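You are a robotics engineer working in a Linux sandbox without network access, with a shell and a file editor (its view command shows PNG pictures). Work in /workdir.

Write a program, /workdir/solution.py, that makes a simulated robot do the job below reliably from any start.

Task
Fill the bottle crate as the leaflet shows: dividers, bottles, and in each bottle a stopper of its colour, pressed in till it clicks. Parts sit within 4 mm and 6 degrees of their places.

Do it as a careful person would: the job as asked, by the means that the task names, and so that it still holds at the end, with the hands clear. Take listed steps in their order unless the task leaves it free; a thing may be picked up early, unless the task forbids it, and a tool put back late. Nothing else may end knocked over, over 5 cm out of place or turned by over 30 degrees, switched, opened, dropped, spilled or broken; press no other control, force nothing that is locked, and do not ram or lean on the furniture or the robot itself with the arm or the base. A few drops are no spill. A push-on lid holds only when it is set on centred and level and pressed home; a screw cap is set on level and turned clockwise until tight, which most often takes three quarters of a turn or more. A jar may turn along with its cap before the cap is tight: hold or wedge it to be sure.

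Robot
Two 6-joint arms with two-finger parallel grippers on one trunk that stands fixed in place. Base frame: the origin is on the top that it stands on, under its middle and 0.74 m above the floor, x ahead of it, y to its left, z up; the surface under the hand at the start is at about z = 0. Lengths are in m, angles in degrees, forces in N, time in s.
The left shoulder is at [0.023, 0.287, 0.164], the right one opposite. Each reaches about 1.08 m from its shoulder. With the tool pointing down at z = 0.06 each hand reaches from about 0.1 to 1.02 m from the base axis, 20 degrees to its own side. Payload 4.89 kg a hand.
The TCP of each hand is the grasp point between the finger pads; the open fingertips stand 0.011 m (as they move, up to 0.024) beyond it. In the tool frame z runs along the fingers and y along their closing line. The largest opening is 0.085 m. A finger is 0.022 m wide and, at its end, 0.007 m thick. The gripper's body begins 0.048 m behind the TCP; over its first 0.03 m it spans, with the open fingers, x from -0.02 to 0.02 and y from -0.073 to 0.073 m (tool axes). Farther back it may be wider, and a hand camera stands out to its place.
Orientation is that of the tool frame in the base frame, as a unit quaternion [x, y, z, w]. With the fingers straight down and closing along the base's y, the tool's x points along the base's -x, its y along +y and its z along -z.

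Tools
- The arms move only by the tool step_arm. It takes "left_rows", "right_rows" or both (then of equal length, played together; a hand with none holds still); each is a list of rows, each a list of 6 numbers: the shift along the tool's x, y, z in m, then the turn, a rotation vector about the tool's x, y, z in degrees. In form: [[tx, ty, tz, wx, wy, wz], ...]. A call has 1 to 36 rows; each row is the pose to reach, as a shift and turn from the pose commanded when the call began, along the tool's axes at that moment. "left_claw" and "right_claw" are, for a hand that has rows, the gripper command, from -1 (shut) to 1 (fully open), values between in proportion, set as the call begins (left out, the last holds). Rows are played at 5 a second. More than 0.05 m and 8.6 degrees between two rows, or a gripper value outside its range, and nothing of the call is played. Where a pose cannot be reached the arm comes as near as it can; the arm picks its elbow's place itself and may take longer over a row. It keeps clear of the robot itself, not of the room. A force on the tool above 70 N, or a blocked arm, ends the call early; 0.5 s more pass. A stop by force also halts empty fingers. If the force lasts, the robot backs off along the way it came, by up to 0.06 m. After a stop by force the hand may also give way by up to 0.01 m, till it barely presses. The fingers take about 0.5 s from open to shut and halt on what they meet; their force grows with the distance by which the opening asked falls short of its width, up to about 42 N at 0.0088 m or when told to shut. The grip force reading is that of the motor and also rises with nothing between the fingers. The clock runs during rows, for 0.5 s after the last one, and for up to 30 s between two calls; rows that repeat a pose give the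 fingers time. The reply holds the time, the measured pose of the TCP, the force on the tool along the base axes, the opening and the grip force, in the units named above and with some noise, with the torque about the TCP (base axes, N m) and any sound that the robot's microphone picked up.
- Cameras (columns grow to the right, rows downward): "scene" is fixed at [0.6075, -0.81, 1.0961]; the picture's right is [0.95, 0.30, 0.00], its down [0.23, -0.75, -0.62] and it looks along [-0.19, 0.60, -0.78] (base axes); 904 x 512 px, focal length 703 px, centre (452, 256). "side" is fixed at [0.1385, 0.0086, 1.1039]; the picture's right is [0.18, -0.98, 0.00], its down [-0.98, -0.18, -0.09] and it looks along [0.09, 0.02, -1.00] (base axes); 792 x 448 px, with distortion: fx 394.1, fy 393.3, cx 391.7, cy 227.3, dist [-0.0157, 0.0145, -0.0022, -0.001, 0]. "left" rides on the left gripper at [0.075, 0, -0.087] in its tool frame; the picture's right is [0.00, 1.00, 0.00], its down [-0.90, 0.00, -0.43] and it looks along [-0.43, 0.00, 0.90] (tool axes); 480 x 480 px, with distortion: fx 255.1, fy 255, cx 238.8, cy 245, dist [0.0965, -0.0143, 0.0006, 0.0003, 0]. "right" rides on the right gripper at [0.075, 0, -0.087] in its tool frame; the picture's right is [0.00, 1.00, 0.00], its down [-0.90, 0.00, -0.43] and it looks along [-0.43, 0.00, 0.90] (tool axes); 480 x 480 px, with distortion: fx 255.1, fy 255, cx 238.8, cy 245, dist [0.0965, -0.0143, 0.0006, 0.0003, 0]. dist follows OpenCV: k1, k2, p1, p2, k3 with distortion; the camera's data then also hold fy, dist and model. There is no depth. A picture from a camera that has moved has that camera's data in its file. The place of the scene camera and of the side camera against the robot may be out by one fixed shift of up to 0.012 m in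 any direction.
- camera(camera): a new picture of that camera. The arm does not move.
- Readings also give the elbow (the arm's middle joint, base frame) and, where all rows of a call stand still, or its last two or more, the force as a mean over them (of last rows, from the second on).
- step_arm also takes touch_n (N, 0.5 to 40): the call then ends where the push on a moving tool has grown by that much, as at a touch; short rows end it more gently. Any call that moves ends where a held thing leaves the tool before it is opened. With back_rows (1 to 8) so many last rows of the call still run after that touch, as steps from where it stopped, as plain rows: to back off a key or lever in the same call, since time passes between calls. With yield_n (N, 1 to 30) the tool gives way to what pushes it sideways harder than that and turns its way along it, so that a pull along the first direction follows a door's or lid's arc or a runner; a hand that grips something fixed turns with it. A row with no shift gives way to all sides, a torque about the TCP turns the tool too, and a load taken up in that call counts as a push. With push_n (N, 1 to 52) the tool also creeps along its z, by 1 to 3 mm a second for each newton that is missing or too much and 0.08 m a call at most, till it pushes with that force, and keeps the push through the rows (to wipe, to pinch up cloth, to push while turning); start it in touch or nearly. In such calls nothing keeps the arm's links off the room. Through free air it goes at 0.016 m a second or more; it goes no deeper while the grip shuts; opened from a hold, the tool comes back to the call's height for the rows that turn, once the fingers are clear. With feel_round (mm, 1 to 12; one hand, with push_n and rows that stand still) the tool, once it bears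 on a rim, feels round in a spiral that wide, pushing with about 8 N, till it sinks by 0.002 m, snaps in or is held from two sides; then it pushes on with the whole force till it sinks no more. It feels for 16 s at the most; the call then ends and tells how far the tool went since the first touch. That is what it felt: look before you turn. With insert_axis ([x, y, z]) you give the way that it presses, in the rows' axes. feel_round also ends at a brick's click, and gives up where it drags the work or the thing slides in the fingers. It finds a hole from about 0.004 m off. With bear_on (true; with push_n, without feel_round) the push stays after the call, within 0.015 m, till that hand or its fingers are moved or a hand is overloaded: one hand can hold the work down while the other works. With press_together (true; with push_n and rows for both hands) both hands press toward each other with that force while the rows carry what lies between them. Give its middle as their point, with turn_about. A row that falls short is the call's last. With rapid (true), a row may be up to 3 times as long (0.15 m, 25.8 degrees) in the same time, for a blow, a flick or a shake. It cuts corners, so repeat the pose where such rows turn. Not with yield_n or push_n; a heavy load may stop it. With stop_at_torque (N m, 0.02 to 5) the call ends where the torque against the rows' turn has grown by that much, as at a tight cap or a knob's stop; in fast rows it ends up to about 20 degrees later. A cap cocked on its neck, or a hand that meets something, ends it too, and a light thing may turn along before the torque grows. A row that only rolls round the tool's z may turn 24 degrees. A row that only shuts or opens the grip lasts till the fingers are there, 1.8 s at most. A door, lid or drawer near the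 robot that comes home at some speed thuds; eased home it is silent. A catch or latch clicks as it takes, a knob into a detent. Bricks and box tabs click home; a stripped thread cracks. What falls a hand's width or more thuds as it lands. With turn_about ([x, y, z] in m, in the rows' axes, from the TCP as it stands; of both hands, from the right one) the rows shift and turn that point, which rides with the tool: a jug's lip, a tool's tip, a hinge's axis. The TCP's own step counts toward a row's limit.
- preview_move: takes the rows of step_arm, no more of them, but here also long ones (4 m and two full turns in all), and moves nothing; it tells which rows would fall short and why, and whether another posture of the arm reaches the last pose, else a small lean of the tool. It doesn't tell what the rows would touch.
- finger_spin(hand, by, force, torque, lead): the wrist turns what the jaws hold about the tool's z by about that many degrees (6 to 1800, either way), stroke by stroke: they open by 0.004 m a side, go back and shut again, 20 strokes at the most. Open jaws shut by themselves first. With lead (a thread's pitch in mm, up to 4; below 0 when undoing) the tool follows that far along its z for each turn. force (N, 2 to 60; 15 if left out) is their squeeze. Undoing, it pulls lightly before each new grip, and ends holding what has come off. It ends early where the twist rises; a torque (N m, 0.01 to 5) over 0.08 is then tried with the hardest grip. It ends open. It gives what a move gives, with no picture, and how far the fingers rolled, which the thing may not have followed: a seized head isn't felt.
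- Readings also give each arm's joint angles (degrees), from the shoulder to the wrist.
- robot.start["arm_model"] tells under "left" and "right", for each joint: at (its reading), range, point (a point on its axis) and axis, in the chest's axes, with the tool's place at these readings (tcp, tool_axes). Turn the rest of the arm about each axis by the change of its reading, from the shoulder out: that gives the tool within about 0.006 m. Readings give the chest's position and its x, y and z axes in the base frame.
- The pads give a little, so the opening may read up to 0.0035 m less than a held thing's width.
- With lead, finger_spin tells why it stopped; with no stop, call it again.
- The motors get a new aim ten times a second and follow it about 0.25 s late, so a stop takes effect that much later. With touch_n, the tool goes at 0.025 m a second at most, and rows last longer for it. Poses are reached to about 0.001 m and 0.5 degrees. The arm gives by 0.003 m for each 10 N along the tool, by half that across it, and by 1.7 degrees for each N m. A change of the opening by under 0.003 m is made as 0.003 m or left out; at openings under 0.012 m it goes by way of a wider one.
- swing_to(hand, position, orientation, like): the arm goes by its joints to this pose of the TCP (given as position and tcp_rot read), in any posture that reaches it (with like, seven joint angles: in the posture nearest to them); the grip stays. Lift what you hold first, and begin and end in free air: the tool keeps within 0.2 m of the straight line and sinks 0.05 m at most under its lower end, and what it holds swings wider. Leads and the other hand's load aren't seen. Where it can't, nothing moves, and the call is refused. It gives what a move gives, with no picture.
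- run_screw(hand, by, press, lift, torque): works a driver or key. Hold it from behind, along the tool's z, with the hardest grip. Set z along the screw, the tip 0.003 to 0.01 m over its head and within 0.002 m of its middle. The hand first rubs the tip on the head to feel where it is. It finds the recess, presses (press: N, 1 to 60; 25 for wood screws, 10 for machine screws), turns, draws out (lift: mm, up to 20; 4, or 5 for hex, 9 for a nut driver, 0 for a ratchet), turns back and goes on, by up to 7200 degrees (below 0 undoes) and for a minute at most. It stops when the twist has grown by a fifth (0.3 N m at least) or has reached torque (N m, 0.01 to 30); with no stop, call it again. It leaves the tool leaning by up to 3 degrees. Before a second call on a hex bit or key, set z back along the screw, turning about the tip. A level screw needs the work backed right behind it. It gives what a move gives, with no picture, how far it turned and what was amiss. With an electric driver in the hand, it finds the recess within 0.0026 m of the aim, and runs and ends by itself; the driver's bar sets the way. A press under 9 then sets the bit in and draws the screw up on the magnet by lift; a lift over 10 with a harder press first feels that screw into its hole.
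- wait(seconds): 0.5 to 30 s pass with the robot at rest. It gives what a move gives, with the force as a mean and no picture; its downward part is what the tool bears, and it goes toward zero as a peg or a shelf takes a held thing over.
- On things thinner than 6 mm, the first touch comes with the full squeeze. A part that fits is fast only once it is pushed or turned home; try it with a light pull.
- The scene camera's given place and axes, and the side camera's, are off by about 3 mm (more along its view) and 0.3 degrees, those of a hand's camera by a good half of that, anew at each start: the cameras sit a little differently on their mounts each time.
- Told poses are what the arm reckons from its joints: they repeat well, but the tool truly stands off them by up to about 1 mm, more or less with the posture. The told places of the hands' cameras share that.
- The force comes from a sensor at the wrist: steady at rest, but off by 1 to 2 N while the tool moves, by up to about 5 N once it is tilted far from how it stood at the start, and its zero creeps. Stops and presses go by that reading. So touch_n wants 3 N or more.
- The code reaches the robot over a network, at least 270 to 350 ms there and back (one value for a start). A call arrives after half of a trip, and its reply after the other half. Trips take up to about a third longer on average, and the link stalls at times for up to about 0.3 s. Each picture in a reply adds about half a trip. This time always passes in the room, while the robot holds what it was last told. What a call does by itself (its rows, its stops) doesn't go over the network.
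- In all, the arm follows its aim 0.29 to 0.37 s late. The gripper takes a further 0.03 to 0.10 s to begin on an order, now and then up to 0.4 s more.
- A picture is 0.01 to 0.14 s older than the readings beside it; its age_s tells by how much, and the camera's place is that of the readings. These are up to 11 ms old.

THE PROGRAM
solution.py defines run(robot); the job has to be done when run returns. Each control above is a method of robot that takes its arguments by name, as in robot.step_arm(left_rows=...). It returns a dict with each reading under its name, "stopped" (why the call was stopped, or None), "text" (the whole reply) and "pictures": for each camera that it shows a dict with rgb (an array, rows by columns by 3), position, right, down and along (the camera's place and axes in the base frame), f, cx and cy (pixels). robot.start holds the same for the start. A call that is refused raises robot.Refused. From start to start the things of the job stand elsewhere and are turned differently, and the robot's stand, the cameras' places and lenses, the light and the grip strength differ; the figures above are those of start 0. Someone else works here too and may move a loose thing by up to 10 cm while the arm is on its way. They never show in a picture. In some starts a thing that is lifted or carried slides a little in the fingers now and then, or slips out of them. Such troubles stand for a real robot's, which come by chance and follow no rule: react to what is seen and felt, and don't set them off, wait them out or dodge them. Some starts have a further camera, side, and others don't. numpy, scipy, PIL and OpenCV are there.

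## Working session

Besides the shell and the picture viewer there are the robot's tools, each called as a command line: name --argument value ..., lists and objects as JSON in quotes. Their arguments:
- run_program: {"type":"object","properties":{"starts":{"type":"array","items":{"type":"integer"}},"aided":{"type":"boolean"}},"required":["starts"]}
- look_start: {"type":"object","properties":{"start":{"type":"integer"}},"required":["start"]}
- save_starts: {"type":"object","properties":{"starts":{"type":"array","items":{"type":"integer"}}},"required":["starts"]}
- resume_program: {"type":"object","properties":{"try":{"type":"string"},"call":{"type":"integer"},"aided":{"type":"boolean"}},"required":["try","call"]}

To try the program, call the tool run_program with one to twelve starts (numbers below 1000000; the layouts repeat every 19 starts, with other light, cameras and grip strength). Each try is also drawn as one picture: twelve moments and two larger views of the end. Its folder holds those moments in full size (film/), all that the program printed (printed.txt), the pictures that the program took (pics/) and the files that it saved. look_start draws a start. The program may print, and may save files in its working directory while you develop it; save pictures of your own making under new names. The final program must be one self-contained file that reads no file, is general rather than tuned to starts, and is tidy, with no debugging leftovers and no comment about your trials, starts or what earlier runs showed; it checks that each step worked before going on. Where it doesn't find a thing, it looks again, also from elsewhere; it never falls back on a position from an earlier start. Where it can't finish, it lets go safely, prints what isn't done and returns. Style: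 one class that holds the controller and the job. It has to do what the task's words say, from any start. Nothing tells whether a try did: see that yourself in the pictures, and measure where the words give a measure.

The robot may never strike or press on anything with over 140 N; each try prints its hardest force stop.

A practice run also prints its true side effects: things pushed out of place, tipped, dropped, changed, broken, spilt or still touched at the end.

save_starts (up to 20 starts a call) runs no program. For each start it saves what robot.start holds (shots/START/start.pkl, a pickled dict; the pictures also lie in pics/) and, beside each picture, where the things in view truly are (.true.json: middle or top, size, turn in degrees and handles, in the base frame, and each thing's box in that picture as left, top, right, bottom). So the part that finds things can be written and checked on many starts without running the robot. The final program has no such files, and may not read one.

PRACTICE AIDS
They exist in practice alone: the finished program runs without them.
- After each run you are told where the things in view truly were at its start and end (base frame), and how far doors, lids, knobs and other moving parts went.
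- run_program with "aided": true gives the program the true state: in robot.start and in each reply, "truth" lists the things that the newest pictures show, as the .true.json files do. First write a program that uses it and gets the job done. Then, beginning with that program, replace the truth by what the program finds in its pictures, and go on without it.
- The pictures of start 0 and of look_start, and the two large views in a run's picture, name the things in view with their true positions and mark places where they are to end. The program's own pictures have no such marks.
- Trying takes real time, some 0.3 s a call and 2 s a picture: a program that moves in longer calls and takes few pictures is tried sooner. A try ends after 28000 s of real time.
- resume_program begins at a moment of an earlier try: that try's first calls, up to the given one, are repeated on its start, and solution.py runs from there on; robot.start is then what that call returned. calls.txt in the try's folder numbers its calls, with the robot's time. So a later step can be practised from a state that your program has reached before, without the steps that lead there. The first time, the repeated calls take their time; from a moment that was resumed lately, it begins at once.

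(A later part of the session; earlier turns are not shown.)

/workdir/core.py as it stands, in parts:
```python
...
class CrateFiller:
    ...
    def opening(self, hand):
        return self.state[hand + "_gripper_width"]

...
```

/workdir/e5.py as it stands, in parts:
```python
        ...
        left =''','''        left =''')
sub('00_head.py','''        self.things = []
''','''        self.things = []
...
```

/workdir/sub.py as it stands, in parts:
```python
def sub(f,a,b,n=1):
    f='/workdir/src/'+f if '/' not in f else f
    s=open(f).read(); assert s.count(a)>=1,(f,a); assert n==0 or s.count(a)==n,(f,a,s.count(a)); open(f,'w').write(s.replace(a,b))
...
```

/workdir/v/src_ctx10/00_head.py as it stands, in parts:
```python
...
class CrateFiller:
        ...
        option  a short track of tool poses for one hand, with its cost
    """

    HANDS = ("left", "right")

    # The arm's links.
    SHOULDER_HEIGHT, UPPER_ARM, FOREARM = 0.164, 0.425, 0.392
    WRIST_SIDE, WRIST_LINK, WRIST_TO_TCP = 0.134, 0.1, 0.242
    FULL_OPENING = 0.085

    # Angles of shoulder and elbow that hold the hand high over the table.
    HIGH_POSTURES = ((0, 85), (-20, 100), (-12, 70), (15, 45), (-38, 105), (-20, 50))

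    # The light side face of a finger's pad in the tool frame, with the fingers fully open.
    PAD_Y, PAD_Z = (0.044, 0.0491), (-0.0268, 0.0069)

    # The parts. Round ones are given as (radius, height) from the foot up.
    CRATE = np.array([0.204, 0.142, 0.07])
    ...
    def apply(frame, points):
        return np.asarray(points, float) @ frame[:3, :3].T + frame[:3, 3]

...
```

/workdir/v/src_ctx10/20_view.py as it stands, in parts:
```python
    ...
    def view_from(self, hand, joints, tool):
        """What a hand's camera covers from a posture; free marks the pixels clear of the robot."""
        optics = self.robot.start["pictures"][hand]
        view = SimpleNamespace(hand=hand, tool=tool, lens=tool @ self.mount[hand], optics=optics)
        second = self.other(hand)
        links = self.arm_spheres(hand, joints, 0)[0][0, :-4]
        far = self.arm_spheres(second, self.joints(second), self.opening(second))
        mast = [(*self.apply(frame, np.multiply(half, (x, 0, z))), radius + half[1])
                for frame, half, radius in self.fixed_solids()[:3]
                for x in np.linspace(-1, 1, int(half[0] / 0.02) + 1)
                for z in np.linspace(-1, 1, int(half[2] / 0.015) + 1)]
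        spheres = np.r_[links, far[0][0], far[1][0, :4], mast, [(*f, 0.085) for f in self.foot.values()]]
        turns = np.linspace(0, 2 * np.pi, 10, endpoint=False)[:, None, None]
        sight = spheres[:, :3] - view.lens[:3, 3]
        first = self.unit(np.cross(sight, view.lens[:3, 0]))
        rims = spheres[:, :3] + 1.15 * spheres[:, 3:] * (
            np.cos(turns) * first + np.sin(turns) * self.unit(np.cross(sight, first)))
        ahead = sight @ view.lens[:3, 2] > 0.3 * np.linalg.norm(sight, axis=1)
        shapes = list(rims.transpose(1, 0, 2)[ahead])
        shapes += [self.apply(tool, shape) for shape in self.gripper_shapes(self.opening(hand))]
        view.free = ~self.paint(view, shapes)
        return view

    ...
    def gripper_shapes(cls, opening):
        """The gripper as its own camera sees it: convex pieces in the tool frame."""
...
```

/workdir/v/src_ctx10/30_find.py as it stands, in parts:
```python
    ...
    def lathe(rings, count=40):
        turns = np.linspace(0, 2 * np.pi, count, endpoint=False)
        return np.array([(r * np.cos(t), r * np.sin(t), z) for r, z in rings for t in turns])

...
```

```bash
cd /workdir && export OMP_NUM_THREADS=1 && cat t_view.py | head -40 && cat t_meas2.py | head -60 && cat src/50_job.py
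```

```text
import sys
from data import *
path=sys.argv[1]; d=job(path); c=filler(d); ims=[]
for i in map(int,sys.argv[2:]):
    sh=d['shots'][i]; restore(c,sh); v=mkview(c,sh); im=overlay(c,v); im[~v.free]=im[~v.free]//2+np.uint8([60,0,0]); ims.append(cv2.resize(im,None,fx=1.5,fy=1.5))
cv2.imwrite('/tmp/a.png',np.hstack(ims))
import sys,core,functools
from data import *
class NoRing(core.CrateFiller):
    @classmethod
    def edges_of(cls,kind):
        e=super().edges_of(kind); return (e[0],[]) if kind=='stopper' else e
R=[]
for path in sys.argv[2:]:
    d=job(path); c=filler(d,NoRing if sys.argv[1]=='C' else None)
    for sh in d['shots'][:4]:
        v=mkview(c,sh); c.classify(v); c.chart(v)
    for i,sh in enumerate(d['shots']):
        if not sh['tag'].startswith('stopper') or sh['caller'][-2]!='pick' or not sh['truth']: continue
        restore(c,sh); v=mkview(c,sh); c.classify(v); c.chart(v)
        T=[t for t in sh['truth'] if t['name'].endswith('stopper')]
        S=[x for x in c.things if x.kind=='stopper']; x=min(S,key=lambda x:np.linalg.norm(x.pose[:3,3]-v.tool[:3,3]))
        if not T: continue
        t=min(T,key=lambda t:np.linalg.norm(c.middle_of(x)-t['centre']))
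        if np.linalg.norm(c.middle_of(x)-t['centre'])>0.015: continue
        sh_=[]; f=c.fit; c.fit=lambda *a:(sh_.append(f(*a)),sh_[-1])[1]; ok=c.measure(x,v); del c.fit
        e=(c.apply(x.pose,(0,0,0.015))-t['centre'])*1e3; s=sorted(sh_)[::-1]
        R.append((t['tilt'],ok,abs(c.tilt_of(x.pose)-t['tilt'])<12,s[0],s[0]-s[1],np.linalg.norm(e[:2])))
        if not(ok and R[-1][2]): print('BAD',path,i,x.colour,ok,round(c.tilt_of(x.pose)),t['tilt'],np.round(s[:3],2))
R=np.array(R,float)
for name,m in (('upright',R[:,0]<10),('other',R[:,0]>=10)): print(sys.argv[1],name,m.sum(),'ok',R[m,1].mean().round(2),'right',R[m,2].mean().round(2),'share',np.percentile(R[m,3],[0,10,50]).round(2),'lead',np.percentile(R[m,4],[0,10,50]).round(2),'err',np.percentile(R[m,5],[50,90,100]).round(1))

    # ------------------------------------------------------------------ handling parts

    @classmethod
    @functools.cache
    def holds_of(cls, kind):
        """The ways to hold a part, each with the tool's pose in the part's frame.

        hover: the distance from which the hand looks first. direct: whether it suits the part's seat.
        """
        def holds(width, site, past, hover, leans, direct, cost=0):
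            return [SimpleNamespace(
                width=width, opening=width + 0.016, hover=hover, cost=cost,
                lean=lean, direct=direct and abs(lean) <= 45,
                tool=cls.backed_off(site @ cls.tool_pose((0, 0, 0), 0, lean), cls.fingertip(width) - past))
                for lean in leans]

        if kind == "divider":
            faces, corner = cls.pose((-0.025, 0, 0.048)), cls.pose((-0.034, 0, 0.056))
            edges = cls.pose((-0.045, 0, 0.032), 0, -90) @ cls.pose(yaw=90)
            return (holds(0.006, faces, 0.006, 0.07, (0,), True)
                    + holds(0.006, faces, 0.006, 0.07, (-15,), True, cost=0.5)
                    + holds(0.006, faces, 0.006, 0.07, (7, 20, 30, -30), True, cost=1)
                    + holds(0.006, corner, 0.006, 0.07, (-45,), True, cost=1)
                    + holds(0.064, edges, 0.004, 0.07, (-75, -45, 0, 45, 75), False))
        if kind == "bottle":
            neck, body = cls.pose((0, 0, 0.145)), cls.pose((0, 0, 0.06))
            return (holds(0.03, neck, 0.02, 0.065, range(-45, 46, 15), True)
                    + holds(0.05, body, 0.012, 0.07, (-75, -60, 60, 75), False))
        return holds(0.03, cls.pose((0, 0, 0.022)), 0.006, 0.055, range(-165, 181, 15), True)

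    @classmethod
    @functools.cache
    def turns_of(cls, kind, step=15):
        """The turns about its own axis that leave a part as it is."""
        return np.array([cls.pose(yaw=yaw) for yaw in range(0, 360, 180 if kind == "divider" else step)])

    def workable(self, poses):
        """Which tool poses do not point up and are among those that close along the most level line."""
        slant = np.abs(poses[:, 2, 1])
        return (self.tilt_of(poses) > 100) & (slant < slant.min() + 0.12)

    @staticmethod
    def target(pose, hover, around=(), cost=0, **more):
        """A pose for a part. hover: the height from which it is lowered. around: what it may touch."""
        return SimpleNamespace(pose=pose, hover=hover, around=around, cost=cost, **more)

    @staticmethod
    def aside_for(load):
        """How far beside its target a part hovers, along the tool's level axes, so that it hides nothing."""
        if load.thing.kind == "stopper" and load.hold.direct:
            return np.array([0.0015 * max(load.hold.lean, 0), 0, 0])
        return np.array([0.012, -0.015, 0]) * (load.thing.kind == "divider")

    def placings(self, hand, load, targets):
        """The ways to bring a load down on one of the targets, as options."""
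        options, turns = [], self.turns_of(load.thing.kind)
        for target in targets:
            poses = target.pose @ turns @ np.linalg.inv(load.grip)
            usable = self.workable(poses)
            if not usable.any():
                continue
            heights = np.linspace(target.hover, 0, 4)
            tracks = np.array([[self.raised(pose, height) for height in heights] for pose in poses[usable]])
            for track in tracks:
                aside = self.apply(self.pose(yaw=self.yaw_of(track[0])), self.aside_for(load))
                track[:2, :3, 3] += aside, aside / 2
            scene = dict(opening=load.hold.opening, ignore=[load.thing, *target.around])
            costs = self.rate(hand, tracks, load=load, **scene)
            leaving = self.rate(hand, self.backed_off(tracks[:, -1:], load.hold.hover), **scene)
            costs[np.isinf(leaving)] = np.inf
            options += [self.option(hand, track, cost, ignore=target.around, target=target, turn=turn)
                        for track, cost, turn in zip(tracks, costs + target.cost, turns[usable])]
        return options

    def grasps(self, part, targets, direct=False):
        """The ways to take a part that also let it be brought to one of the targets, as options."""
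        options, ignore = [], [part, *self.things_under(part)]
        for hand, hold in itertools.product(self.HANDS, self.holds_of(part.kind)):
            poses = part.pose @ self.turns_of(part.kind) @ hold.tool
            poses = poses[self.workable(poses)]
            if direct and not hold.direct or not len(poses):
                continue
            tracks = np.array([self.grasp_track(part, hold, pose) for pose in poses])
            costs = self.rate(hand, tracks, opening=hold.opening, ignore=ignore) + hold.cost
            costs += 0.25 * self.hold_uses[hand, id(hold)]
            rise = tracks[:, -1, 2, 3] - poses[:, 2, 3]
            costs += np.where(rise < 0.007, 150 * rise, np.inf)
            if np.isinf(costs).all():
                continue
            load = SimpleNamespace(thing=part, hold=hold, grip=np.linalg.inv(hold.tool))
            for placing in sorted(self.placings(hand, load, targets), key=lambda o: o.cost)[:1]:
                options += [self.option(hand, track, cost, hold.opening, ignore, placing.track[0],
                                        part=part, hold=hold)
                            for track, cost in zip(tracks, costs + placing.cost) if np.isfinite(cost)]
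        return options

    def things_under(self, part):
        """The wooden things whose tops are no higher than the part's lowest point."""
        return [thing for thing in self.things if thing.kind in ("rack", "block", "crate")
                and getattr(self, thing.kind.upper())[2] < self.bottom_of(part) + 0.005]

    def grasp_track(self, part, hold, grasp):
        """Hover, half way, lifted and grasp. The grasp is raised until the fingers clear the ground."""
        spheres = self.gripper_spheres(hold.width)
        lowest = np.min(self.apply(grasp, spheres[:, :3])[:, 2] - spheres[:, 3])
        grasp = self.raised(grasp, max(self.bottom_of(part) + 0.0015 - lowest, 0))
        return np.array([self.backed_off(grasp, hold.hover), self.backed_off(grasp, hold.hover / 2),
                         self.raised(grasp, 0.025), grasp])

    def allowing_for_lag(self, hand, goal):
        """The pose to command so that the tool, which stands a little off its aim, gets to a goal."""
        return self.pose((self.aim[hand] - self.measured(hand))[:3, 3] * (1, 1, 0)) @ goal

    def pick(self, option, spots):
        """Looks at the part that the hand has come to, takes it and lifts it. Does nothing if the
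        part rests otherwise than the grasp was planned for.

        spots: where it is to be set down, if it is not to go to its seat.
        """
        hand, part, hold = option.hand, option.part, option.hold
        if not self.measure(part, self.look(hand)):
            self.doubt(part)
        poses = part.pose @ self.turns_of(part.kind, 1) @ hold.tool
        nearest = np.argmin(np.abs(poses - option.track[-1]).sum(axis=(1, 2)))
        track = self.grasp_track(part, hold, poses[nearest])
        joints = self.joints_for(hand, track)
        gaps = self.clearance(hand, joints, hold.opening, ignore=option.ignore, other=None)
        shift = self.offset(option.track[-1], track[-1])
        if np.linalg.norm(shift[:3]) > 0.012 or np.linalg.norm(shift[3:]) > 15 or gaps.min() < 0.002:
            return
        self.move(hand, self.backed_off(track[-1], hold.hover * 0.7))
        if self.feel(hand, self.allowing_for_lag(hand, track[-1]), 0.005, 5) > 0.003:
            raise RuntimeError(f"the fingers met something on their way to the {part.kind}")
        self.set_fingers(hand, 0)
        if abs(self.opening(hand) - hold.width) > 0.0035:
            raise RuntimeError(f"the fingers did not close on the {part.kind}")
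        lift = max(self.ground_under(self.middle_of(part)) - self.bottom_of(part), 0) + 0.02
        back = [self.target(part.pose, lift + 0.02, self.known("rack"))] * bool(self.tilt_of(part.pose) < 2)
        self.held[hand] = SimpleNamespace(thing=part, hold=hold, grip=np.linalg.solve(track[-1], part.pose),
                                          spots=spots or back, tries=0 if spots else 3, place=None)
        part.clues, part.packed, part.askew = [], False, False
        self.move(hand, self.raised(self.aim[hand], lift), stride=0.015)

    def doubt(self, thing):
        """A thing did not show in a close view: the second time, it is taken off the map."""
        thing.misses += 1
        if thing.misses > 1 and not thing.packed:
            self.forget(thing)
        raise RuntimeError(f"the {thing.kind} does not show where it should be")

    def release(self, hand, pose):
        """Lets go of a part that has come to rest at a pose, draws back and looks that it stays."""
        load, self.held[hand] = self.held[hand], None
        load.thing.pose = pose
        load.thing.askew = bool(load.thing.kind == "divider" and self.tilt_of(pose) > 30)
        self.set_fingers(hand, load.hold.opening)
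        self.move(hand, self.backed_off(self.aim[hand], load.hold.hover))
        if not self.measure(load.thing, self.look(hand)) and not load.thing.packed:
            self.lose(hand, load, "did not stay as it was set down")

    def stands_for(self, part):
        """The places where a part can be set down, as lists of targets, the most useful ones first."""
        if part.kind == "divider":
            return [self.spots_near(part, self.pose()), self.spots_in_crate()]
        return [self.spots_near(part, rest) for rest in self.resting_poses(part.kind)[:3]]

    def spots_in_crate(self):
        """A divider cannot be righted in one grip. On end against the crate's wall, it can be taken anew."""
        crate, on_end = self.crate(), self.resting_poses("divider")[-1]
        feet = [self.pose((self.CELL_PITCH / 2, side * 0.042, self.CRATE_FLOOR), side * 90, 9)
                for side in (-1, 1)]
        return [self.target(crate.pose @ foot @ self.pose(yaw=yaw) @ on_end, 0.09, [crate])
                for foot in feet for yaw in (-90, 90)]

    def openness(self, part):
        """How good a place each cell of the table is for a part: free, well seen and within reach."""
        room = self.room_at(self.cells, [part])
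        from_feet = np.minimum(*(np.linalg.norm(self.cells - foot, axis=-1) for foot in self.foot.values()))
        low, high = self.table_edges
        inner = np.all((self.cells[..., :2] > low + 0.1) & (self.cells[..., :2] < high - 0.15), axis=-1)
        worth = (np.minimum(room, 0.14) + np.minimum(from_feet, 0.3) - self.unseen / 5
                 - 0.2 * np.linalg.norm((self.cells - part.pose[:3, 3])[..., :2], axis=-1))
        return np.where(inner & (room > 0.05), worth, -np.inf)

    def spots_near(self, part, rest):
        """Free places on the table on which a part can be left in a resting pose, as targets."""
        worth, targets = self.openness(part), []
        round_about = part.kind != "divider" and abs(rest[2, 2]) > 0.99
        for rank in range(5):
            cell = self.cells[np.unravel_index(np.argmax(worth), worth.shape)]
            worth[np.linalg.norm(self.cells - cell, axis=-1) < 0.11] = -np.inf
            targets += [self.target(self.pose((*cell[:2], 0), yaw) @ rest, 0.04, cost=0.2 * rank)
                        for yaw in range(0, 360, 360 if round_about else 45)]
        return targets

    def carry(self, hand, targets):
        """Takes the held part over the best of the targets. Returns that option, or None.

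        The more often a step has called for this, the less readily the same hold is chosen again.
        """
        load = self.held[hand]
        self.hold_uses[hand, id(load.hold)] += 1
        return self.go_to_best(self.placings(hand, load, targets))

    def goal_for(self, option, place):
        """The tool's pose that brings the held part, as it now sits in the fingers, to a place.

        None if that is far from what the option was planned for, or if the arm has no room for it.
        """
        load = self.held[option.hand]
        goal = place @ np.linalg.inv(load.grip)
        track = [self.raised(goal, height) for height in np.linspace(option.target.hover, 0, 4)]
        gaps = self.clearance(option.hand, self.joints_for(option.hand, track), load.hold.opening, load,
                              option.ignore, other=None)
        shift = self.offset(option.track[-1], goal)
        return goal if np.linalg.norm(shift[:3]) < 0.012 and gaps.min() > 0 else None

    def put_down(self, hand):
        """Sets the held part down where it is meant to go, or else in any way that it can. The fingers
        first open just enough for it to settle between them."""
        load = self.held[hand]
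        for spots, _ in itertools.product((load.spots, *self.stands_for(load.thing)), range(2)):
            option = self.carry(hand, spots)
            if option is None:
< truncated lines 257-276 >
...yaw=yaw)[:3, 0] for yaw in range(0, 360, 20)]) * 0.05
        rooms = np.array([self.room_at(centres + share * shifts[:, None], ignore) - spheres[:, 3]
                          for share in (0.2, 0.5, 1)])
        goal = self.spots_near(part, self.pose())[0].pose[:3, 3]
        costs = 2 * np.linalg.norm(self.middle_of(part) + shifts - goal, axis=1)
        costs -= 20 * np.minimum(rooms.min(axis=2), 0.03).sum(axis=0)
        best = np.argsort(costs)[:4]
        return [self.pose(shift) for shift in shifts[best]], costs[best]

    def drag(self, part):
        """Draws a part that lies too close to something toward the open: a stopper in any pinch that
        there is room for, and otherwise the part under the shut fingertips."""
        ignore, middle = [part, *self.things_under(part)], self.middle_of(part)
        spheres = self.part_spheres(part)
        top = np.max(self.apply(part.pose, spheres[:, :3])[:, 2] + spheres[:, 3])
        contacts = [(0, top, 0, 3)]
        if part.kind == "stopper":
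            low = self.bottom_of(part) + 0.008
            contacts += [(0.048, low, aside, 50 * abs(aside)) for aside in (-0.008, 0, 0.008)]
        options, (shifts, detours) = [], self.ways_out(part, ignore)
        for hand, (opening, height, aside, handicap) in itertools.product(self.HANDS, contacts):
            poses = [self.tool_pose((*middle[:2], height), yaw, lean)
                     @ self.pose((aside, 0, -self.fingertip(0)))
                     for yaw in range(0, 360, 20) for lean in (-20, 0, 20)]
            tracks = np.array([[[self.raised(pose, 0.04), pose, shift @ pose] for pose in poses]
                               for shift in shifts])
            costs = [self.rate(hand, row, opening=opening, ignore=ignore) for row in tracks]
            costs = np.array(costs) + detours[:, None] + handicap
            options += [self.option(hand, tracks[way, index], costs[way, index], opening, ignore,
                                    shift=shifts[way]) for index, way in enumerate(costs.argmin(axis=0))]
        option = self.go_to_best(options)
        if option is None:
            return
        hand, touch = option.hand, option.track[1]
        if option.opening:
            self.feel(hand, touch, 0.003, 4)
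            self.set_fingers(hand, 0)
            self.feel(hand, self.raised(option.shift @ self.aim[hand], 0.003), 0.004, 8)
            self.set_fingers(hand, option.opening)
        elif self.feel(hand, self.raised(touch, middle[2] - top), 0.002, 3):
            way = self.between(self.aim[hand], option.shift @ self.aim[hand], np.linspace(0, 1, 20))
            self.play(hand, way, push_n=4)
        self.move(hand, self.raised(self.aim[hand], 0.06), opening=0.05)
        self.look(hand)

    # ------------------------------------------------------------------ the job

    def seats(self):
        """The leaflet's steps. The crate's x runs from left to right, as the robot sees it.

        entry: how deep the part goes into its seat.
        """
        pitch, floor = self.CELL_PITCH, self.CRATE_FLOOR
        seats = [SimpleNamespace(kind="divider", colour=None, pose=self.pose((x, 0, floor), 90), entry=0.062)
                 for x in (-pitch / 2, pitch / 2)]
        for kind, height, entry in (("bottle", floor, 0.064), ("stopper", floor + self.STOPPER_SEAT, 0.014)):
            seats += [SimpleNamespace(kind=kind, colour=colour, entry=entry,
                                      pose=self.pose((column * pitch, y, height)))
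                      for column, colour in enumerate(self.COLUMNS, -1) for y in (pitch / 2, -pitch / 2)]
        return seats

    def crate(self):
        return max(self.need("crate"), key=lambda thing: thing.quality)

    def occupant(self, seat, kind=None):
        """The part that sits in a seat, or the one of another kind in the same cell."""
        place = self.crate().pose @ seat.pose
        for thing in self.known(kind or seat.kind, seat.colour):
            if thing.packed and np.linalg.norm(self.offset(place, thing.pose)[:2]) < 0.02:
                return thing
        return None

    def target_for(self, seat):
        """Where a seat is now; base is the thing that takes the part."""
        crate = self.crate()
        if seat.kind == "stopper":
            bottle = self.occupant(seat, "bottle")
            if bottle is None:
                raise RuntimeError("the stopper's bottle is not in its cell")
            mouth = self.raised(bottle.pose, self.STOPPER_SEAT)
            return self.target(mouth, seat.entry + 0.05, [bottle], base=bottle)
        dividers = [thing for thing in self.known("divider") if thing.packed]
        return self.target(crate.pose @ seat.pose, seat.entry + 0.03, [crate, *dividers], base=crate)

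    def fetch(self, seat):
        """Picks up a part for a seat, or else something that has to be set down anew first."""
        parts = self.need(seat.kind, seat.colour, lambda thing: not thing.packed)
        for options, spots in self.plans(parts, self.target_for(seat)):
            option = self.go_to_best(options)
            if option:
                return self.pick(option, spots)
        for part in parts:
            if part.kind == "stopper" or self.bottom_of(part) + 0.03 > self.middle_of(part)[2]:
                self.drag(part)
            self.forget(part)
        raise RuntimeError(f"no {seat.kind} can be reached")

    def plans(self, parts, target):
        """Grasps to try, each with the spots where the thing is then set down, if it is."""
        direct = [self.grasps(part, [target], direct=True) for part in parts]
        for options in sorted(filter(None, direct), key=lambda options: min(o.cost for o in options)):
            yield options, []
        for thing, spots, handy in self.detours(parts):
            if self.grasps(thing, spots):
                spots = [spot for spot in spots if not handy or self.suits(thing, spot, target)]
                yield self.grasps(thing, spots), spots

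    def suits(self, part, spot, target):
        """Whether a part could be taken straight to its target from a spot."""
        now, part.pose = part.pose, spot.pose
        options = self.grasps(part, [target], direct=True)
        part.pose = now
        return bool(options)

    def detours(self, parts):
        """Things to set down elsewhere, each with the spots for it and whether these have to be handy
        for the seat: a part that has to be turned upright, or a bottle that stands in the way."""
        upset = [part for part in parts if self.tilt_of(part.pose) > 30]
        yield from ((part, spots, True) for part in upset for spots in self.stands_for(part))
        centres = np.array([*self.foot.values(), *(part.pose[:3, 3] for part in parts)])
        distances = {t.serial: np.linalg.norm(centres - t.pose[:3, 3], axis=1).min() for t in self.things}
        for bottle in sorted(self.known("bottle"), key=lambda t: distances[t.serial]):
            if not bottle.packed and bottle not in parts and distances[bottle.serial] < 0.15:
                yield bottle, self.spots_near(bottle, self.pose()), False
        upright = [part for part in parts if part not in upset]
        yield from ((part, spots, True) for part in upright for spots in self.stands_for(part))
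        yield from ((part, spots, False) for part in upset for spots in self.stands_for(part))

    def way_in(self, load, goal, entry):
        """The tool's poses from just above a seat into its mouth.

        A divider goes in corner first and bears on that groove's end, so that the other corner fits.
        """
        if load.thing.kind != "divider":
            return [self.raised(goal, entry + height) for height in (0.006, -0.008)]
        side = np.sign(np.linalg.inv(load.grip)[0, 3])
        corner = load.grip @ self.pose((side * self.DIVIDER[0] / 2, 0, 0.005))
        return [self.raised(goal, entry + height) @ corner @ self.pose((side * push, 0, 0), 0, side * tilt)
                @ np.linalg.inv(corner)
                for height, push, tilt in ((0.006, -0.002, 6), (-0.005, -0.002, 6), (-0.005, 0.001, 6),
                                           (-0.005, 0.001, 0), (-0.011, 0.0007, 0))]

    def lower_into(self, hand, goal, entry):
        """Lowers the held part by touch; where it lands on the rim, it tries beside that spot.

        Returns how far above its seat the part has stopped.
        """
        load = self.held[hand]
        self.move(hand, self.raised(self.way_in(load, goal, entry)[0], 0.002), stride=0.015)
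        goal = self.allowing_for_lag(hand, goal)
        level = self.pose(yaw=self.yaw_of(goal))[:3, :3]
        snug = load.thing.kind == "divider"
        for x, y in self.ACROSS_GROOVE if snug else self.ROUND_MOUTH:
            beside = self.pose(level @ (x, y, 0) / 1000) @ goal
            start, *way = self.way_in(load, beside, entry)
            if x or y:
                self.move(hand, start)
            if self.feel(hand, way, 0.001, 4) < 0.002:
                break
        else:
            return entry
        end = self.raised(way[-1], beside[2, 3] - way[-1][2, 3])
        for height, stride, touch in ((0.005, 0.003, 20 if snug else 5), (-0.005, 0.001, 5)):
            short = height + self.feel(hand, self.raised(end, height), stride, touch)
            if short > height + 0.001:
                break
        return short

    def insert(self, hand, seat):
        """Brings the held part over its seat, lines it up by sight and lowers it in."""
        load, target = self.held[hand], self.target_for(seat)
        load.tries -= 1
        load.place = None
        option = self.carry(hand, [target])
        if option is None:
            raise RuntimeError(f"no free way to the {seat.kind}'s seat")
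        view = self.look(hand)
        if not self.measure(target.base, view):
            self.doubt(target.base)
        self.measure_load(hand, view)
        place = self.target_for(seat).pose @ option.turn
        goal = self.goal_for(option, place)
        if goal is None:
            load.tries += 1
            return
        load.place, clicks = place, self.clicks
        short = self.lower_into(hand, goal, seat.entry)
        if short > (0.012 if seat.kind == "divider" else 0.006):
            raise RuntimeError(f"the {seat.kind} stopped {short * 1000:.0f} mm above its seat")
        load.thing.packed, load.thing.clicked = True, self.clicks > clicks
        self.release(hand, place)

    def press_home(self, stopper):
        """Presses a stopper with the shut fingertips, harder and harder until it clicks."""
        above = (*stopper.pose[:2, 3], self.CRATE_FLOOR + self.STOPPER_SEAT + 0.03 + self.fingertip(0))
        tracks = np.array([[self.raised(self.tool_pose(above, yaw), height) for height in (0.02, 0)]
                           for yaw in range(0, 360, 15)])
        options = [self.option(hand, track, cost, 0, [stopper]) for hand in self.HANDS
                   for track, cost in zip(tracks, self.rate(hand, tracks, opening=0.02, ignore=[stopper]))]
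        option = self.go_to_best(options)
        if option is None:
            raise RuntimeError("no free way to press the stopper")
        hand, clicks = option.hand, self.clicks
        if self.feel(hand, self.raised(option.track[-1], -0.008), 0.003, 4) < 0.002:
            self.forget(stopper)
            raise RuntimeError("there is no stopper in the bottle")
        for force in (12, 22, 32, 42, 52):
            if self.clicks == clicks:
                self.play(hand, [self.aim[hand]] * 8, push_n=force)
        self.move(hand, self.raised(option.track[-1], 0.04))
        stopper.clicked = self.clicks > clicks
        if not stopper.clicked:
            raise RuntimeError("the stopper did not click")

    def recover(self):
        """After trouble: empty fingers open, a hand that is down among things rises, and what has
        fallen is looked for."""
        if self.last_pose is not None:
            hand, start = self.last_pose
            self.failed_poses.append(self.last_pose)
            self.last_pose = None
            if not self.held[hand] and self.opening(hand) < 0.07:
                self.set_fingers(hand, self.opening(hand) + 0.014)
            if np.linalg.norm(self.offset(self.aim[hand], start)[:3]) < 0.12:
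                self.move(hand, self.raised(self.aim[hand], max(start[2, 3] - self.aim[hand][2, 3], 0)))
        if self.lost:
            (hand, load), self.lost = self.lost, None
            self.robot.wait(seconds=2)
            if load.place is not None:
                load.thing.pose, load.thing.packed = load.place, True
                self.things.append(load.thing)
                if not self.measure(load.thing, self.look(hand)):
                    self.forget(load.thing)
            self.explore(self.all_found)

    def advance(self, seat):
        """Takes the next action toward filling a seat. Returns whether it is filled."""
        if not self.surveyed:
            self.survey()
        hand = next((hand for hand in self.HANDS if self.held[hand]), None)
        part = None if hand else self.occupant(seat)
        if hand and self.held[hand].tries:
            self.insert(hand, seat)
        elif hand:
            self.put_down(hand)
        elif part is None:
            self.fetch(seat)
        elif seat.kind == "stopper" and not part.clicked:
            self.press_home(part)
        else:
            return True
        return False

    def complete(self, seat):
        """Works on one step until it is done. Returns whether it is."""
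        self.failed_poses, self.hold_uses = [], collections.Counter()
        troubled, troubles = False, 0
        for _ in range(40):
            try:
                if troubled:
                    self.recover()
                troubled = False
                if self.advance(seat):
                    return True
            except Exception as trouble:
                troubled, troubles = True, troubles + 1
                print(f"Trying again: {trouble}.")
                if troubles > 12:
                    break
        return False

    def withdraw(self):
        """Sets down what is still held and takes both hands up, clear of everything."""
        for hand in self.HANDS:
            try:
                self.recover()
                if self.held[hand]:
                    self.put_down(hand)
                poses = self.skeleton(hand, self.rest_postures(hand)[:6])[0]
                self.go_to_best([self.option(hand, pose[None], rank) for rank, pose in enumerate(poses)])
            except Exception as trouble:
                print(f"The {hand} hand could not be withdrawn: {trouble}.")

    def run(self):
        left = list(itertools.dropwhile(self.complete, self.seats()))
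        self.withdraw()
        names = [" ".join(filter(None, (seat.colour, seat.kind))) for seat in left]
        print("Not done: " + ", ".join(names) + "." if left else "The crate is filled.")
```

```bash
cd /workdir && sed -n 140,215p src/10_arm.py; cat src/40_survey.py
```

```text
        poses, links = self.skeleton(hand, joints)
        body = []
        for start, end, radius in links[1:]:
            count = int(np.linalg.norm(end[0] - start[0]) / 0.045) + 2
            centres = np.linspace(start, end, count, axis=1)
            body.append(np.dstack([centres, np.full(centres.shape[:2], radius + 0.002)]))
        local = self.gripper_spheres(opening)
        if load is not None:
            carried = self.part_spheres(load.thing)
            local = np.r_[local, np.c_[self.apply(load.grip, carried[:, :3]), carried[:, 3]]]
        centres = local[:, :3] @ poses[:, :3, :3].transpose(0, 2, 1) + poses[:, None, :3, 3]
        tool = np.dstack([centres, np.broadcast_to(local[:, 3], centres.shape[:2])])
        return np.concatenate(body, axis=1), tool, links

    def arm_extent(self, hand):
        body, tool, _ = self.arm_spheres(hand, self.joints(hand), self.opening(hand))
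        spheres = np.r_[body[0], tool[0]]
        return np.max(spheres[:, :2] + spheres[:, 3:], axis=0)

    @staticmethod
    def gap_to_link(spheres, start, end, radius):
        """For each posture the smallest gap between its spheres and a link."""
        along = (end - start)[:, None]
        rel = spheres[..., :3] - start[:, None]
        share = np.clip(np.sum(rel * along, -1) / np.sum(along ** 2, -1), 0, 1)
        gaps = np.linalg.norm(rel - share[..., None] * along, axis=-1) - spheres[..., 3]
        return gaps.min(axis=1) - radius

    def room_at(self, points, ignore=()):
        """The distance from each point to the nearest thing."""
        solids = self.fixed_solids()
        for thing in self.things:
            if thing not in ignore:
                solids += self.solids_of(thing)
        return self.gap_to(points, solids)

    @staticmethod
    def gap_to(points, solids):
        """The distance from each point to the nearest of some rounded boxes."""
        room = np.full(points.shape[:-1], np.inf)
        for frame, half, radius in solids:
            outside = np.maximum(np.abs((points - frame[:3, 3]) @ frame[:3, :3]) - half, 0)
            room = np.minimum(room, np.sqrt(np.einsum("...k,...k->...", outside, outside)) - radius)
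        return room

    def clearance(self, hand, joints, opening=None, load=None, ignore=(), other=True):
        """The smallest gap to anything, for a stack of joint angles; -1 where out of reach.

        other: True for the other arm as it stands, its joint angles, or None for its foot alone.
        """
        joints = np.reshape(joints, (-1, 6))
        result = np.full(len(joints), -1.0)
        usable = ~np.isnan(joints[:, 0])
        if not usable.any():
            return result
        opening = self.opening(hand) if opening is None else opening
        body, tool, links = self.arm_spheres(hand, joints[usable], opening, load)
        spheres = np.concatenate([body, tool], axis=1)
        centres, radii = spheres[..., :3], spheres[..., 3]
        gaps = [np.min(self.walls - centres[..., :2] - radii[..., None], axis=(1, 2)),
                np.min(centres[..., 2] - radii, axis=1) + 0.008]
        gaps.append(np.min(self.room_at(centres, (*ignore, load and load.thing)) - radii, axis=1))
        front = np.concatenate([body[:, -8:], tool], axis=1)
        gaps += [self.gap_to_link(front, *link) - 0.016 for link in links[:3]]
        gaps += [self.gap_to_link(tool, start, end, 0.051) for start, end, _ in links[4:6]]
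        second = self.other(hand)
        frames, far_links = self.skeleton(second, self.joints(second) if other is True or other is None
                                          else other)
        tcp, axis = frames[:, :3, 3], frames[:, :3, 2]
        far_links.append((tcp - 0.03 * axis, tcp - 0.09 * axis, 0.1))
        if self.held[second]:
            far_links.append((tcp, (frames @ self.held[second].grip)[:, :3, 3], 0.035))
        gaps += [self.gap_to_link(spheres, *link) - 0.012
                 for link in far_links[:1 if other is None else None]]
        result[usable] = np.min(gaps, axis=0)
        return result

    # ------------------------------------------------------------------ looking round

    def new_thing(self, kind, colour):
        return SimpleNamespace(serial=next(self.serial), kind=kind, colour=colour, pose=None,
                               quality=0, clues=[], misses=0, measured=False, askew=False,
                               packed=False, clicked=False)

    def forget(self, thing):
        """Drops a thing from the map; the table round its last place wants a new look."""
        self.things = [other for other in self.things if other is not thing]
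        self.unseen = np.maximum(self.unseen, self.surroundings(thing))

    def surroundings(self, thing):
        distance = np.linalg.norm(self.cells[..., :2] - self.middle_of(thing)[:2], axis=-1)
        return 4 * np.exp(-(distance / 0.15) ** 2)

    @staticmethod
    def vague(thing):
        """One view does not tell the pose of a thing that lies askew."""
        return thing.askew and not thing.measured and len(thing.clues) < 3

    def known(self, kind, colour=None):
        return [thing for thing in self.things
                if thing.kind == kind and colour in (None, thing.colour) and not self.vague(thing)]

    def has_fallen(self, thing):
        """Whether a part of this sort is missing and may have come to rest anyhow."""
        sort = thing.kind, thing.colour
        return sort in self.fallen and len(self.known(*sort)) < 2

    def loads(self):
        return [load.thing for load in self.held.values() if load]

    def follow_crate(self):
        """Keeps the crate's x axis pointing as before; if it has been moved, so have its contents."""
        for crate in sorted(self.known("crate"), key=lambda thing: thing.quality)[-1:]:
            if crate.pose[:3, 0] @ self.crate_frame[:3, 0] < 0:
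                crate.pose = crate.pose @ self.pose(yaw=180)
            change = self.offset(self.crate_frame, crate.pose)
            if np.linalg.norm(change[:2]) + abs(change[5]) / 600 > 0.007:
                for thing in self.things:
                    if thing.packed:
                        thing.pose = crate.pose @ np.linalg.solve(self.crate_frame, thing.pose)
            elif not crate.measured:
                continue
            self.crate_frame = crate.pose

    def coverage(self, view):
        """How well a view shows each cell of the table, from 0 to 1."""
        tall = self.shapes_of(t for t in self.things if t.kind in ("bottle", "crate", "leaflet"))
        shown = self.sample(view.free & ~self.paint(view, tall), self.project(view, self.cells))
        sideways = np.linalg.norm(self.cells[..., :2] - view.lens[:2, 3], axis=-1)
        return shown * np.clip((0.55 - sideways) / 0.25, 0, 1)

    def chart(self, view):
        """Notes where the table's top shows. Walls may stand right behind its far and left edges."""
        pixels = self.project(view, self.cells)
        near = np.linalg.norm(self.cells[..., :2] - view.lens[:2, 3], axis=-1) < 0.55
        shown = self.sample(view.free, pixels) * near
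        self.table_votes += [shown * self.sample(view.maps["table"], pixels), shown]
        top = self.table_votes[0] > 0.6 * self.table_votes[1] + 0.1
        xs, ys = self.cells[top.sum(axis=1) >= 8, 0, 0], self.cells[0, top.sum(axis=0) >= 8, 1]
        if len(xs) and len(ys):
            self.table_edges = np.array([(xs.min(), ys.min()), (xs.max(), ys.max())]) + [[-0.03], [0.03]]
            self.walls = np.maximum(self.walls, self.table_edges[1] - 0.02)
        rays = self.rays[view.hand] @ view.lens[:3, :3].T
        ground = view.lens[:2, 3] - view.lens[2, 3] * rays[..., :2] / np.minimum(rays[..., 2:], -0.01)
        view.over_table = np.all((ground > self.table_edges[0]) & (ground < self.table_edges[1]), axis=2)

    def look(self, hand):
        """Takes a picture and brings the map up to date with it."""
        picture = self.robot.camera(camera=hand)["pictures"][hand]
        tool = self.lens_pose(picture) @ np.linalg.inv(self.told_mount[hand])
        view = self.view_from(hand, self.joints(hand), tool)
        view.rgb = picture["rgb"]
        if self.opening(hand) > self.FULL_OPENING - 0.001 and self.mount_trust[hand] < 0.85:
            self.calibrate(view)
        if self.held[hand]:
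            self.held[hand].thing.pose = tool @ self.held[hand].grip
        self.study(view)
        self.unseen *= 1 - 0.8 * self.coverage(view)
        return view

    def viewpoints(self):
        """Poses high over the table, each with the cells that it would show."""
        options = []
        for hand in self.HANDS:
            if self.held[hand]:
                continue
            poses = np.array([self.tool_pose((x, y, 0.37), yaw, 20) for x in (0.2, 0.33, 0.46, 0.59)
                              for y in np.arange(-0.6, 0.7, 0.15) for yaw in (-70, 0, 70)])
            costs = self.rate(hand, poses[:, None])
            for pose, cost in zip(poses[np.isfinite(costs)], costs[np.isfinite(costs)]):
                shows = self.coverage(self.view_from(hand, self.joints_for(hand, pose)[0], pose))
                options.append(self.option(hand, pose[None], 0, self.FULL_OPENING, effort=cost, shows=shows))
        return options

    def explore(self, found, rest=np.inf):
        """Looks where least has been seen, until found() holds and no view adds more than rest (m^2)."""
        options = []
        for count in range(16):
            if count % 4 == 0:
                options = self.viewpoints()
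            vague = list(filter(self.vague, self.things))
            wanted = self.unseen + sum(map(self.surroundings, vague))
            wanted *= self.room_at(self.cells, vague) > 0
            wanted *= np.where(np.all(self.cells[..., :2] < self.walls, axis=-1), 1, 0.3)
            for option in options:
                option.cost = -np.sum(wanted * option.shows) * 0.02 ** 2 / (1 + 0.3 * option.effort)
            if found() and -min((o.cost for o in options), default=0) < rest:
                break
            taken = self.go_to_best(options)
            if taken is None:
                break
            options = [option for option in options if option is not taken]
            self.unseen *= 1 - 0.5 * taken.shows
            self.look(taken.hand)
            for thing in vague:
                thing.misses += 1
                if thing.misses > 4 and thing in self.things and self.vague(thing):
                    self.things.remove(thing)
        return found()

    def need(self, kind, colour=None, fits=lambda thing: True):
        """The known things of a kind; the table is searched if there is none."""
        def matches():
            return [t for t in self.known(kind, colour) if fits(t)]

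        if not matches():
            self.unseen = np.maximum(self.unseen, 0.5)
            self.fallen |= {(kind, colour)} & set(self.PARTS)
            if not self.explore(matches):
                raise RuntimeError(f"no {colour + ' ' if colour else ''}{kind} can be seen")
        return matches()

    def survey(self):
        """Maps the table. The shoulders are low enough to knock a bottle over, so they do not swing
        forward until all bottles have been seen."""
        ranges = {hand: self.joint_range[hand].copy() for hand in self.HANDS}
        for hand in self.HANDS:
            pan = self.posture(hand)[0]
            self.joint_range[hand][:, 0] = pan - 4, pan + 4 if pan < -30 else ranges[hand][1, 0]
        try:
            for hand in self.HANDS:
                pan, roll = self.posture(hand)[[0, 5]]
                postures = [(pan, lift, 80 - lift, 60, 90, turn) for lift in (-12, -20) for turn in (0, roll)]
                self.go_to_best([self.option(hand, pose[None], rank)
                                 for rank, pose in enumerate(self.skeleton(hand, postures)[0])])
                self.look(hand)
            self.explore(lambda: len(self.known("bottle")) >= 6)
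        finally:
            self.joint_range = ranges
        self.explore(self.all_found, rest=0.025)
        self.surveyed = True

    def all_found(self):
        return (bool(self.known("crate") and self.known("leaflet"))
                and all(len(self.known(*part)) >= 2 for part in self.PARTS))
```

```bash
cd /workdir && export OMP_NUM_THREADS=1 && grep -n "def lathe" -A8 src/30_find.py && python3 - <<'E'
from sub import *
sub('20_view.py','''        spheres = np.r_[links, far[0][0], far[1][0, :4], mast, [(*f, 0.085) for f in self.foot.values()]]
''','''        spheres = np.r_[links, far[0][0], far[1][0, :4], mast]
''')
sub('20_view.py','''        shapes += [self.apply(tool, shape) for shape in self.gripper_shapes(self.opening(hand))]
''','''        shapes += [foot + self.lathe(self.ARM_FOOT) for foot in self.foot.values()]
        shapes += [self.apply(tool, shape) for shape in self.gripper_shapes(self.opening(hand))]
''')
sub('00_head.py','''    FULL_OPENING = 0.085
''','''    ARM_FOOT, FULL_OPENING = ((0.082, 0), (0.082, 0.1)), 0.085
''')
E
./mk real && python3 t_view.py runs/030_start50 56 0 1
```

```text
5:    def lathe(rings, count=40):
6-        turns = np.linspace(0, 2 * np.pi, count, endpoint=False)
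7-        return np.array([(r * np.cos(t), r * np.sin(t), z) for r, z in rings for t in turns])
8-
9-    @staticmethod
10-    def box(size, left=-0.5, right=0.5, low=0):
11-        return size * np.array(list(itertools.product((left, right), (-0.5, 0.5), (low, 1))))
12-
13-    @classmethod
```

View /tmp/a.png

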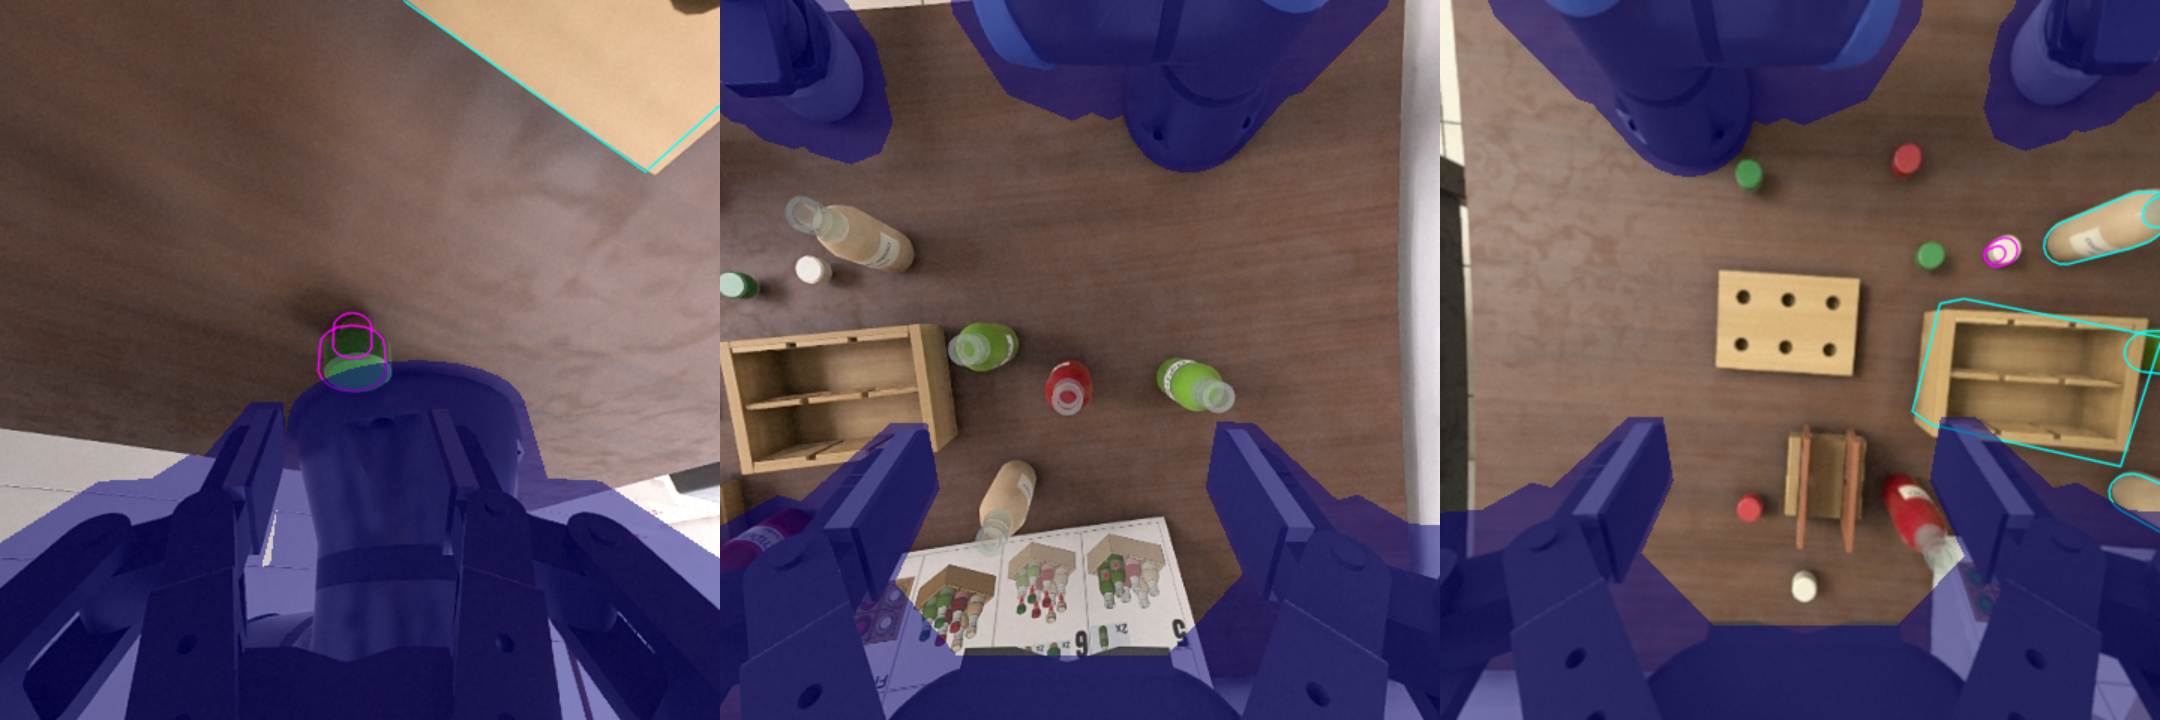

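```bash
cd /workdir && export OMP_NUM_THREADS=1 && time python3 t_meas2.py B runs/027_start31 runs/030_start50 runs/039_start56
```

```text
BAD runs/039_start56 44 red True 62 0 [0.79 0.76 0.75]
B upright 24 ok 1.0 right 0.96 share [0.62 0.69 0.82] lead [0.   0.03 0.19] err [ 1.4  2.8 12. ]/workdir/t_meas2.py:25: RuntimeWarning: Mean of empty slice.
  for name,m in (('upright',R[:,0]<10),('other',R[:,0]>=10)): print(sys.argv[1],name,m.sum(),'ok',R[m,1].mean().round(2),'right',R[m,2].mean().round(2),'share',np.percentile(R[m,3],[0,10,50]).round(2),'lead',np.percentile(R[m,4],[0,10,50]).round(2),'err',np.percentile(R[m,5],[50,90,100]).round(1))
numpy/_core/_methods.py:144: RuntimeWarning: invalid value encountered in scalar divide
  ret = ret.dtype.type(ret / rcount)
Traceback (most recent call last):
  File "/workdir/t_meas2.py", line 25, in <module>
    for name,m in (('upright',R[:,0]<10),('other',R[:,0]>=10)): print(sys.argv[1],name,m.sum(),'ok',R[m,1].mean().round(2),'right',R[m,2].mean().round(2),'share',np.percentile(R[m,3],[0,10,50]).round(2),'lead',np.percentile(R[m,4],[0,10,50]).round(2),'err',np.percentile(R[m,5],[50,90,100]).round(1))
                                                                                                                                                                  ~~~~~~~~~~~~~^^^^^^^^^^^^^^^^^^
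IndexError: index -1 is out of bounds for axis 0 with size 0

real	0m29.257s
user	0m29.127s
sys	0m0.116s
```

```bash
cd /workdir && export OMP_NUM_THREADS=1 && python3 t_view.py runs/039_start56 43 44 45; ./story runs/039_start56 "" 600 | grep -n -i "red" | head -30
```

```text
(no output)
```

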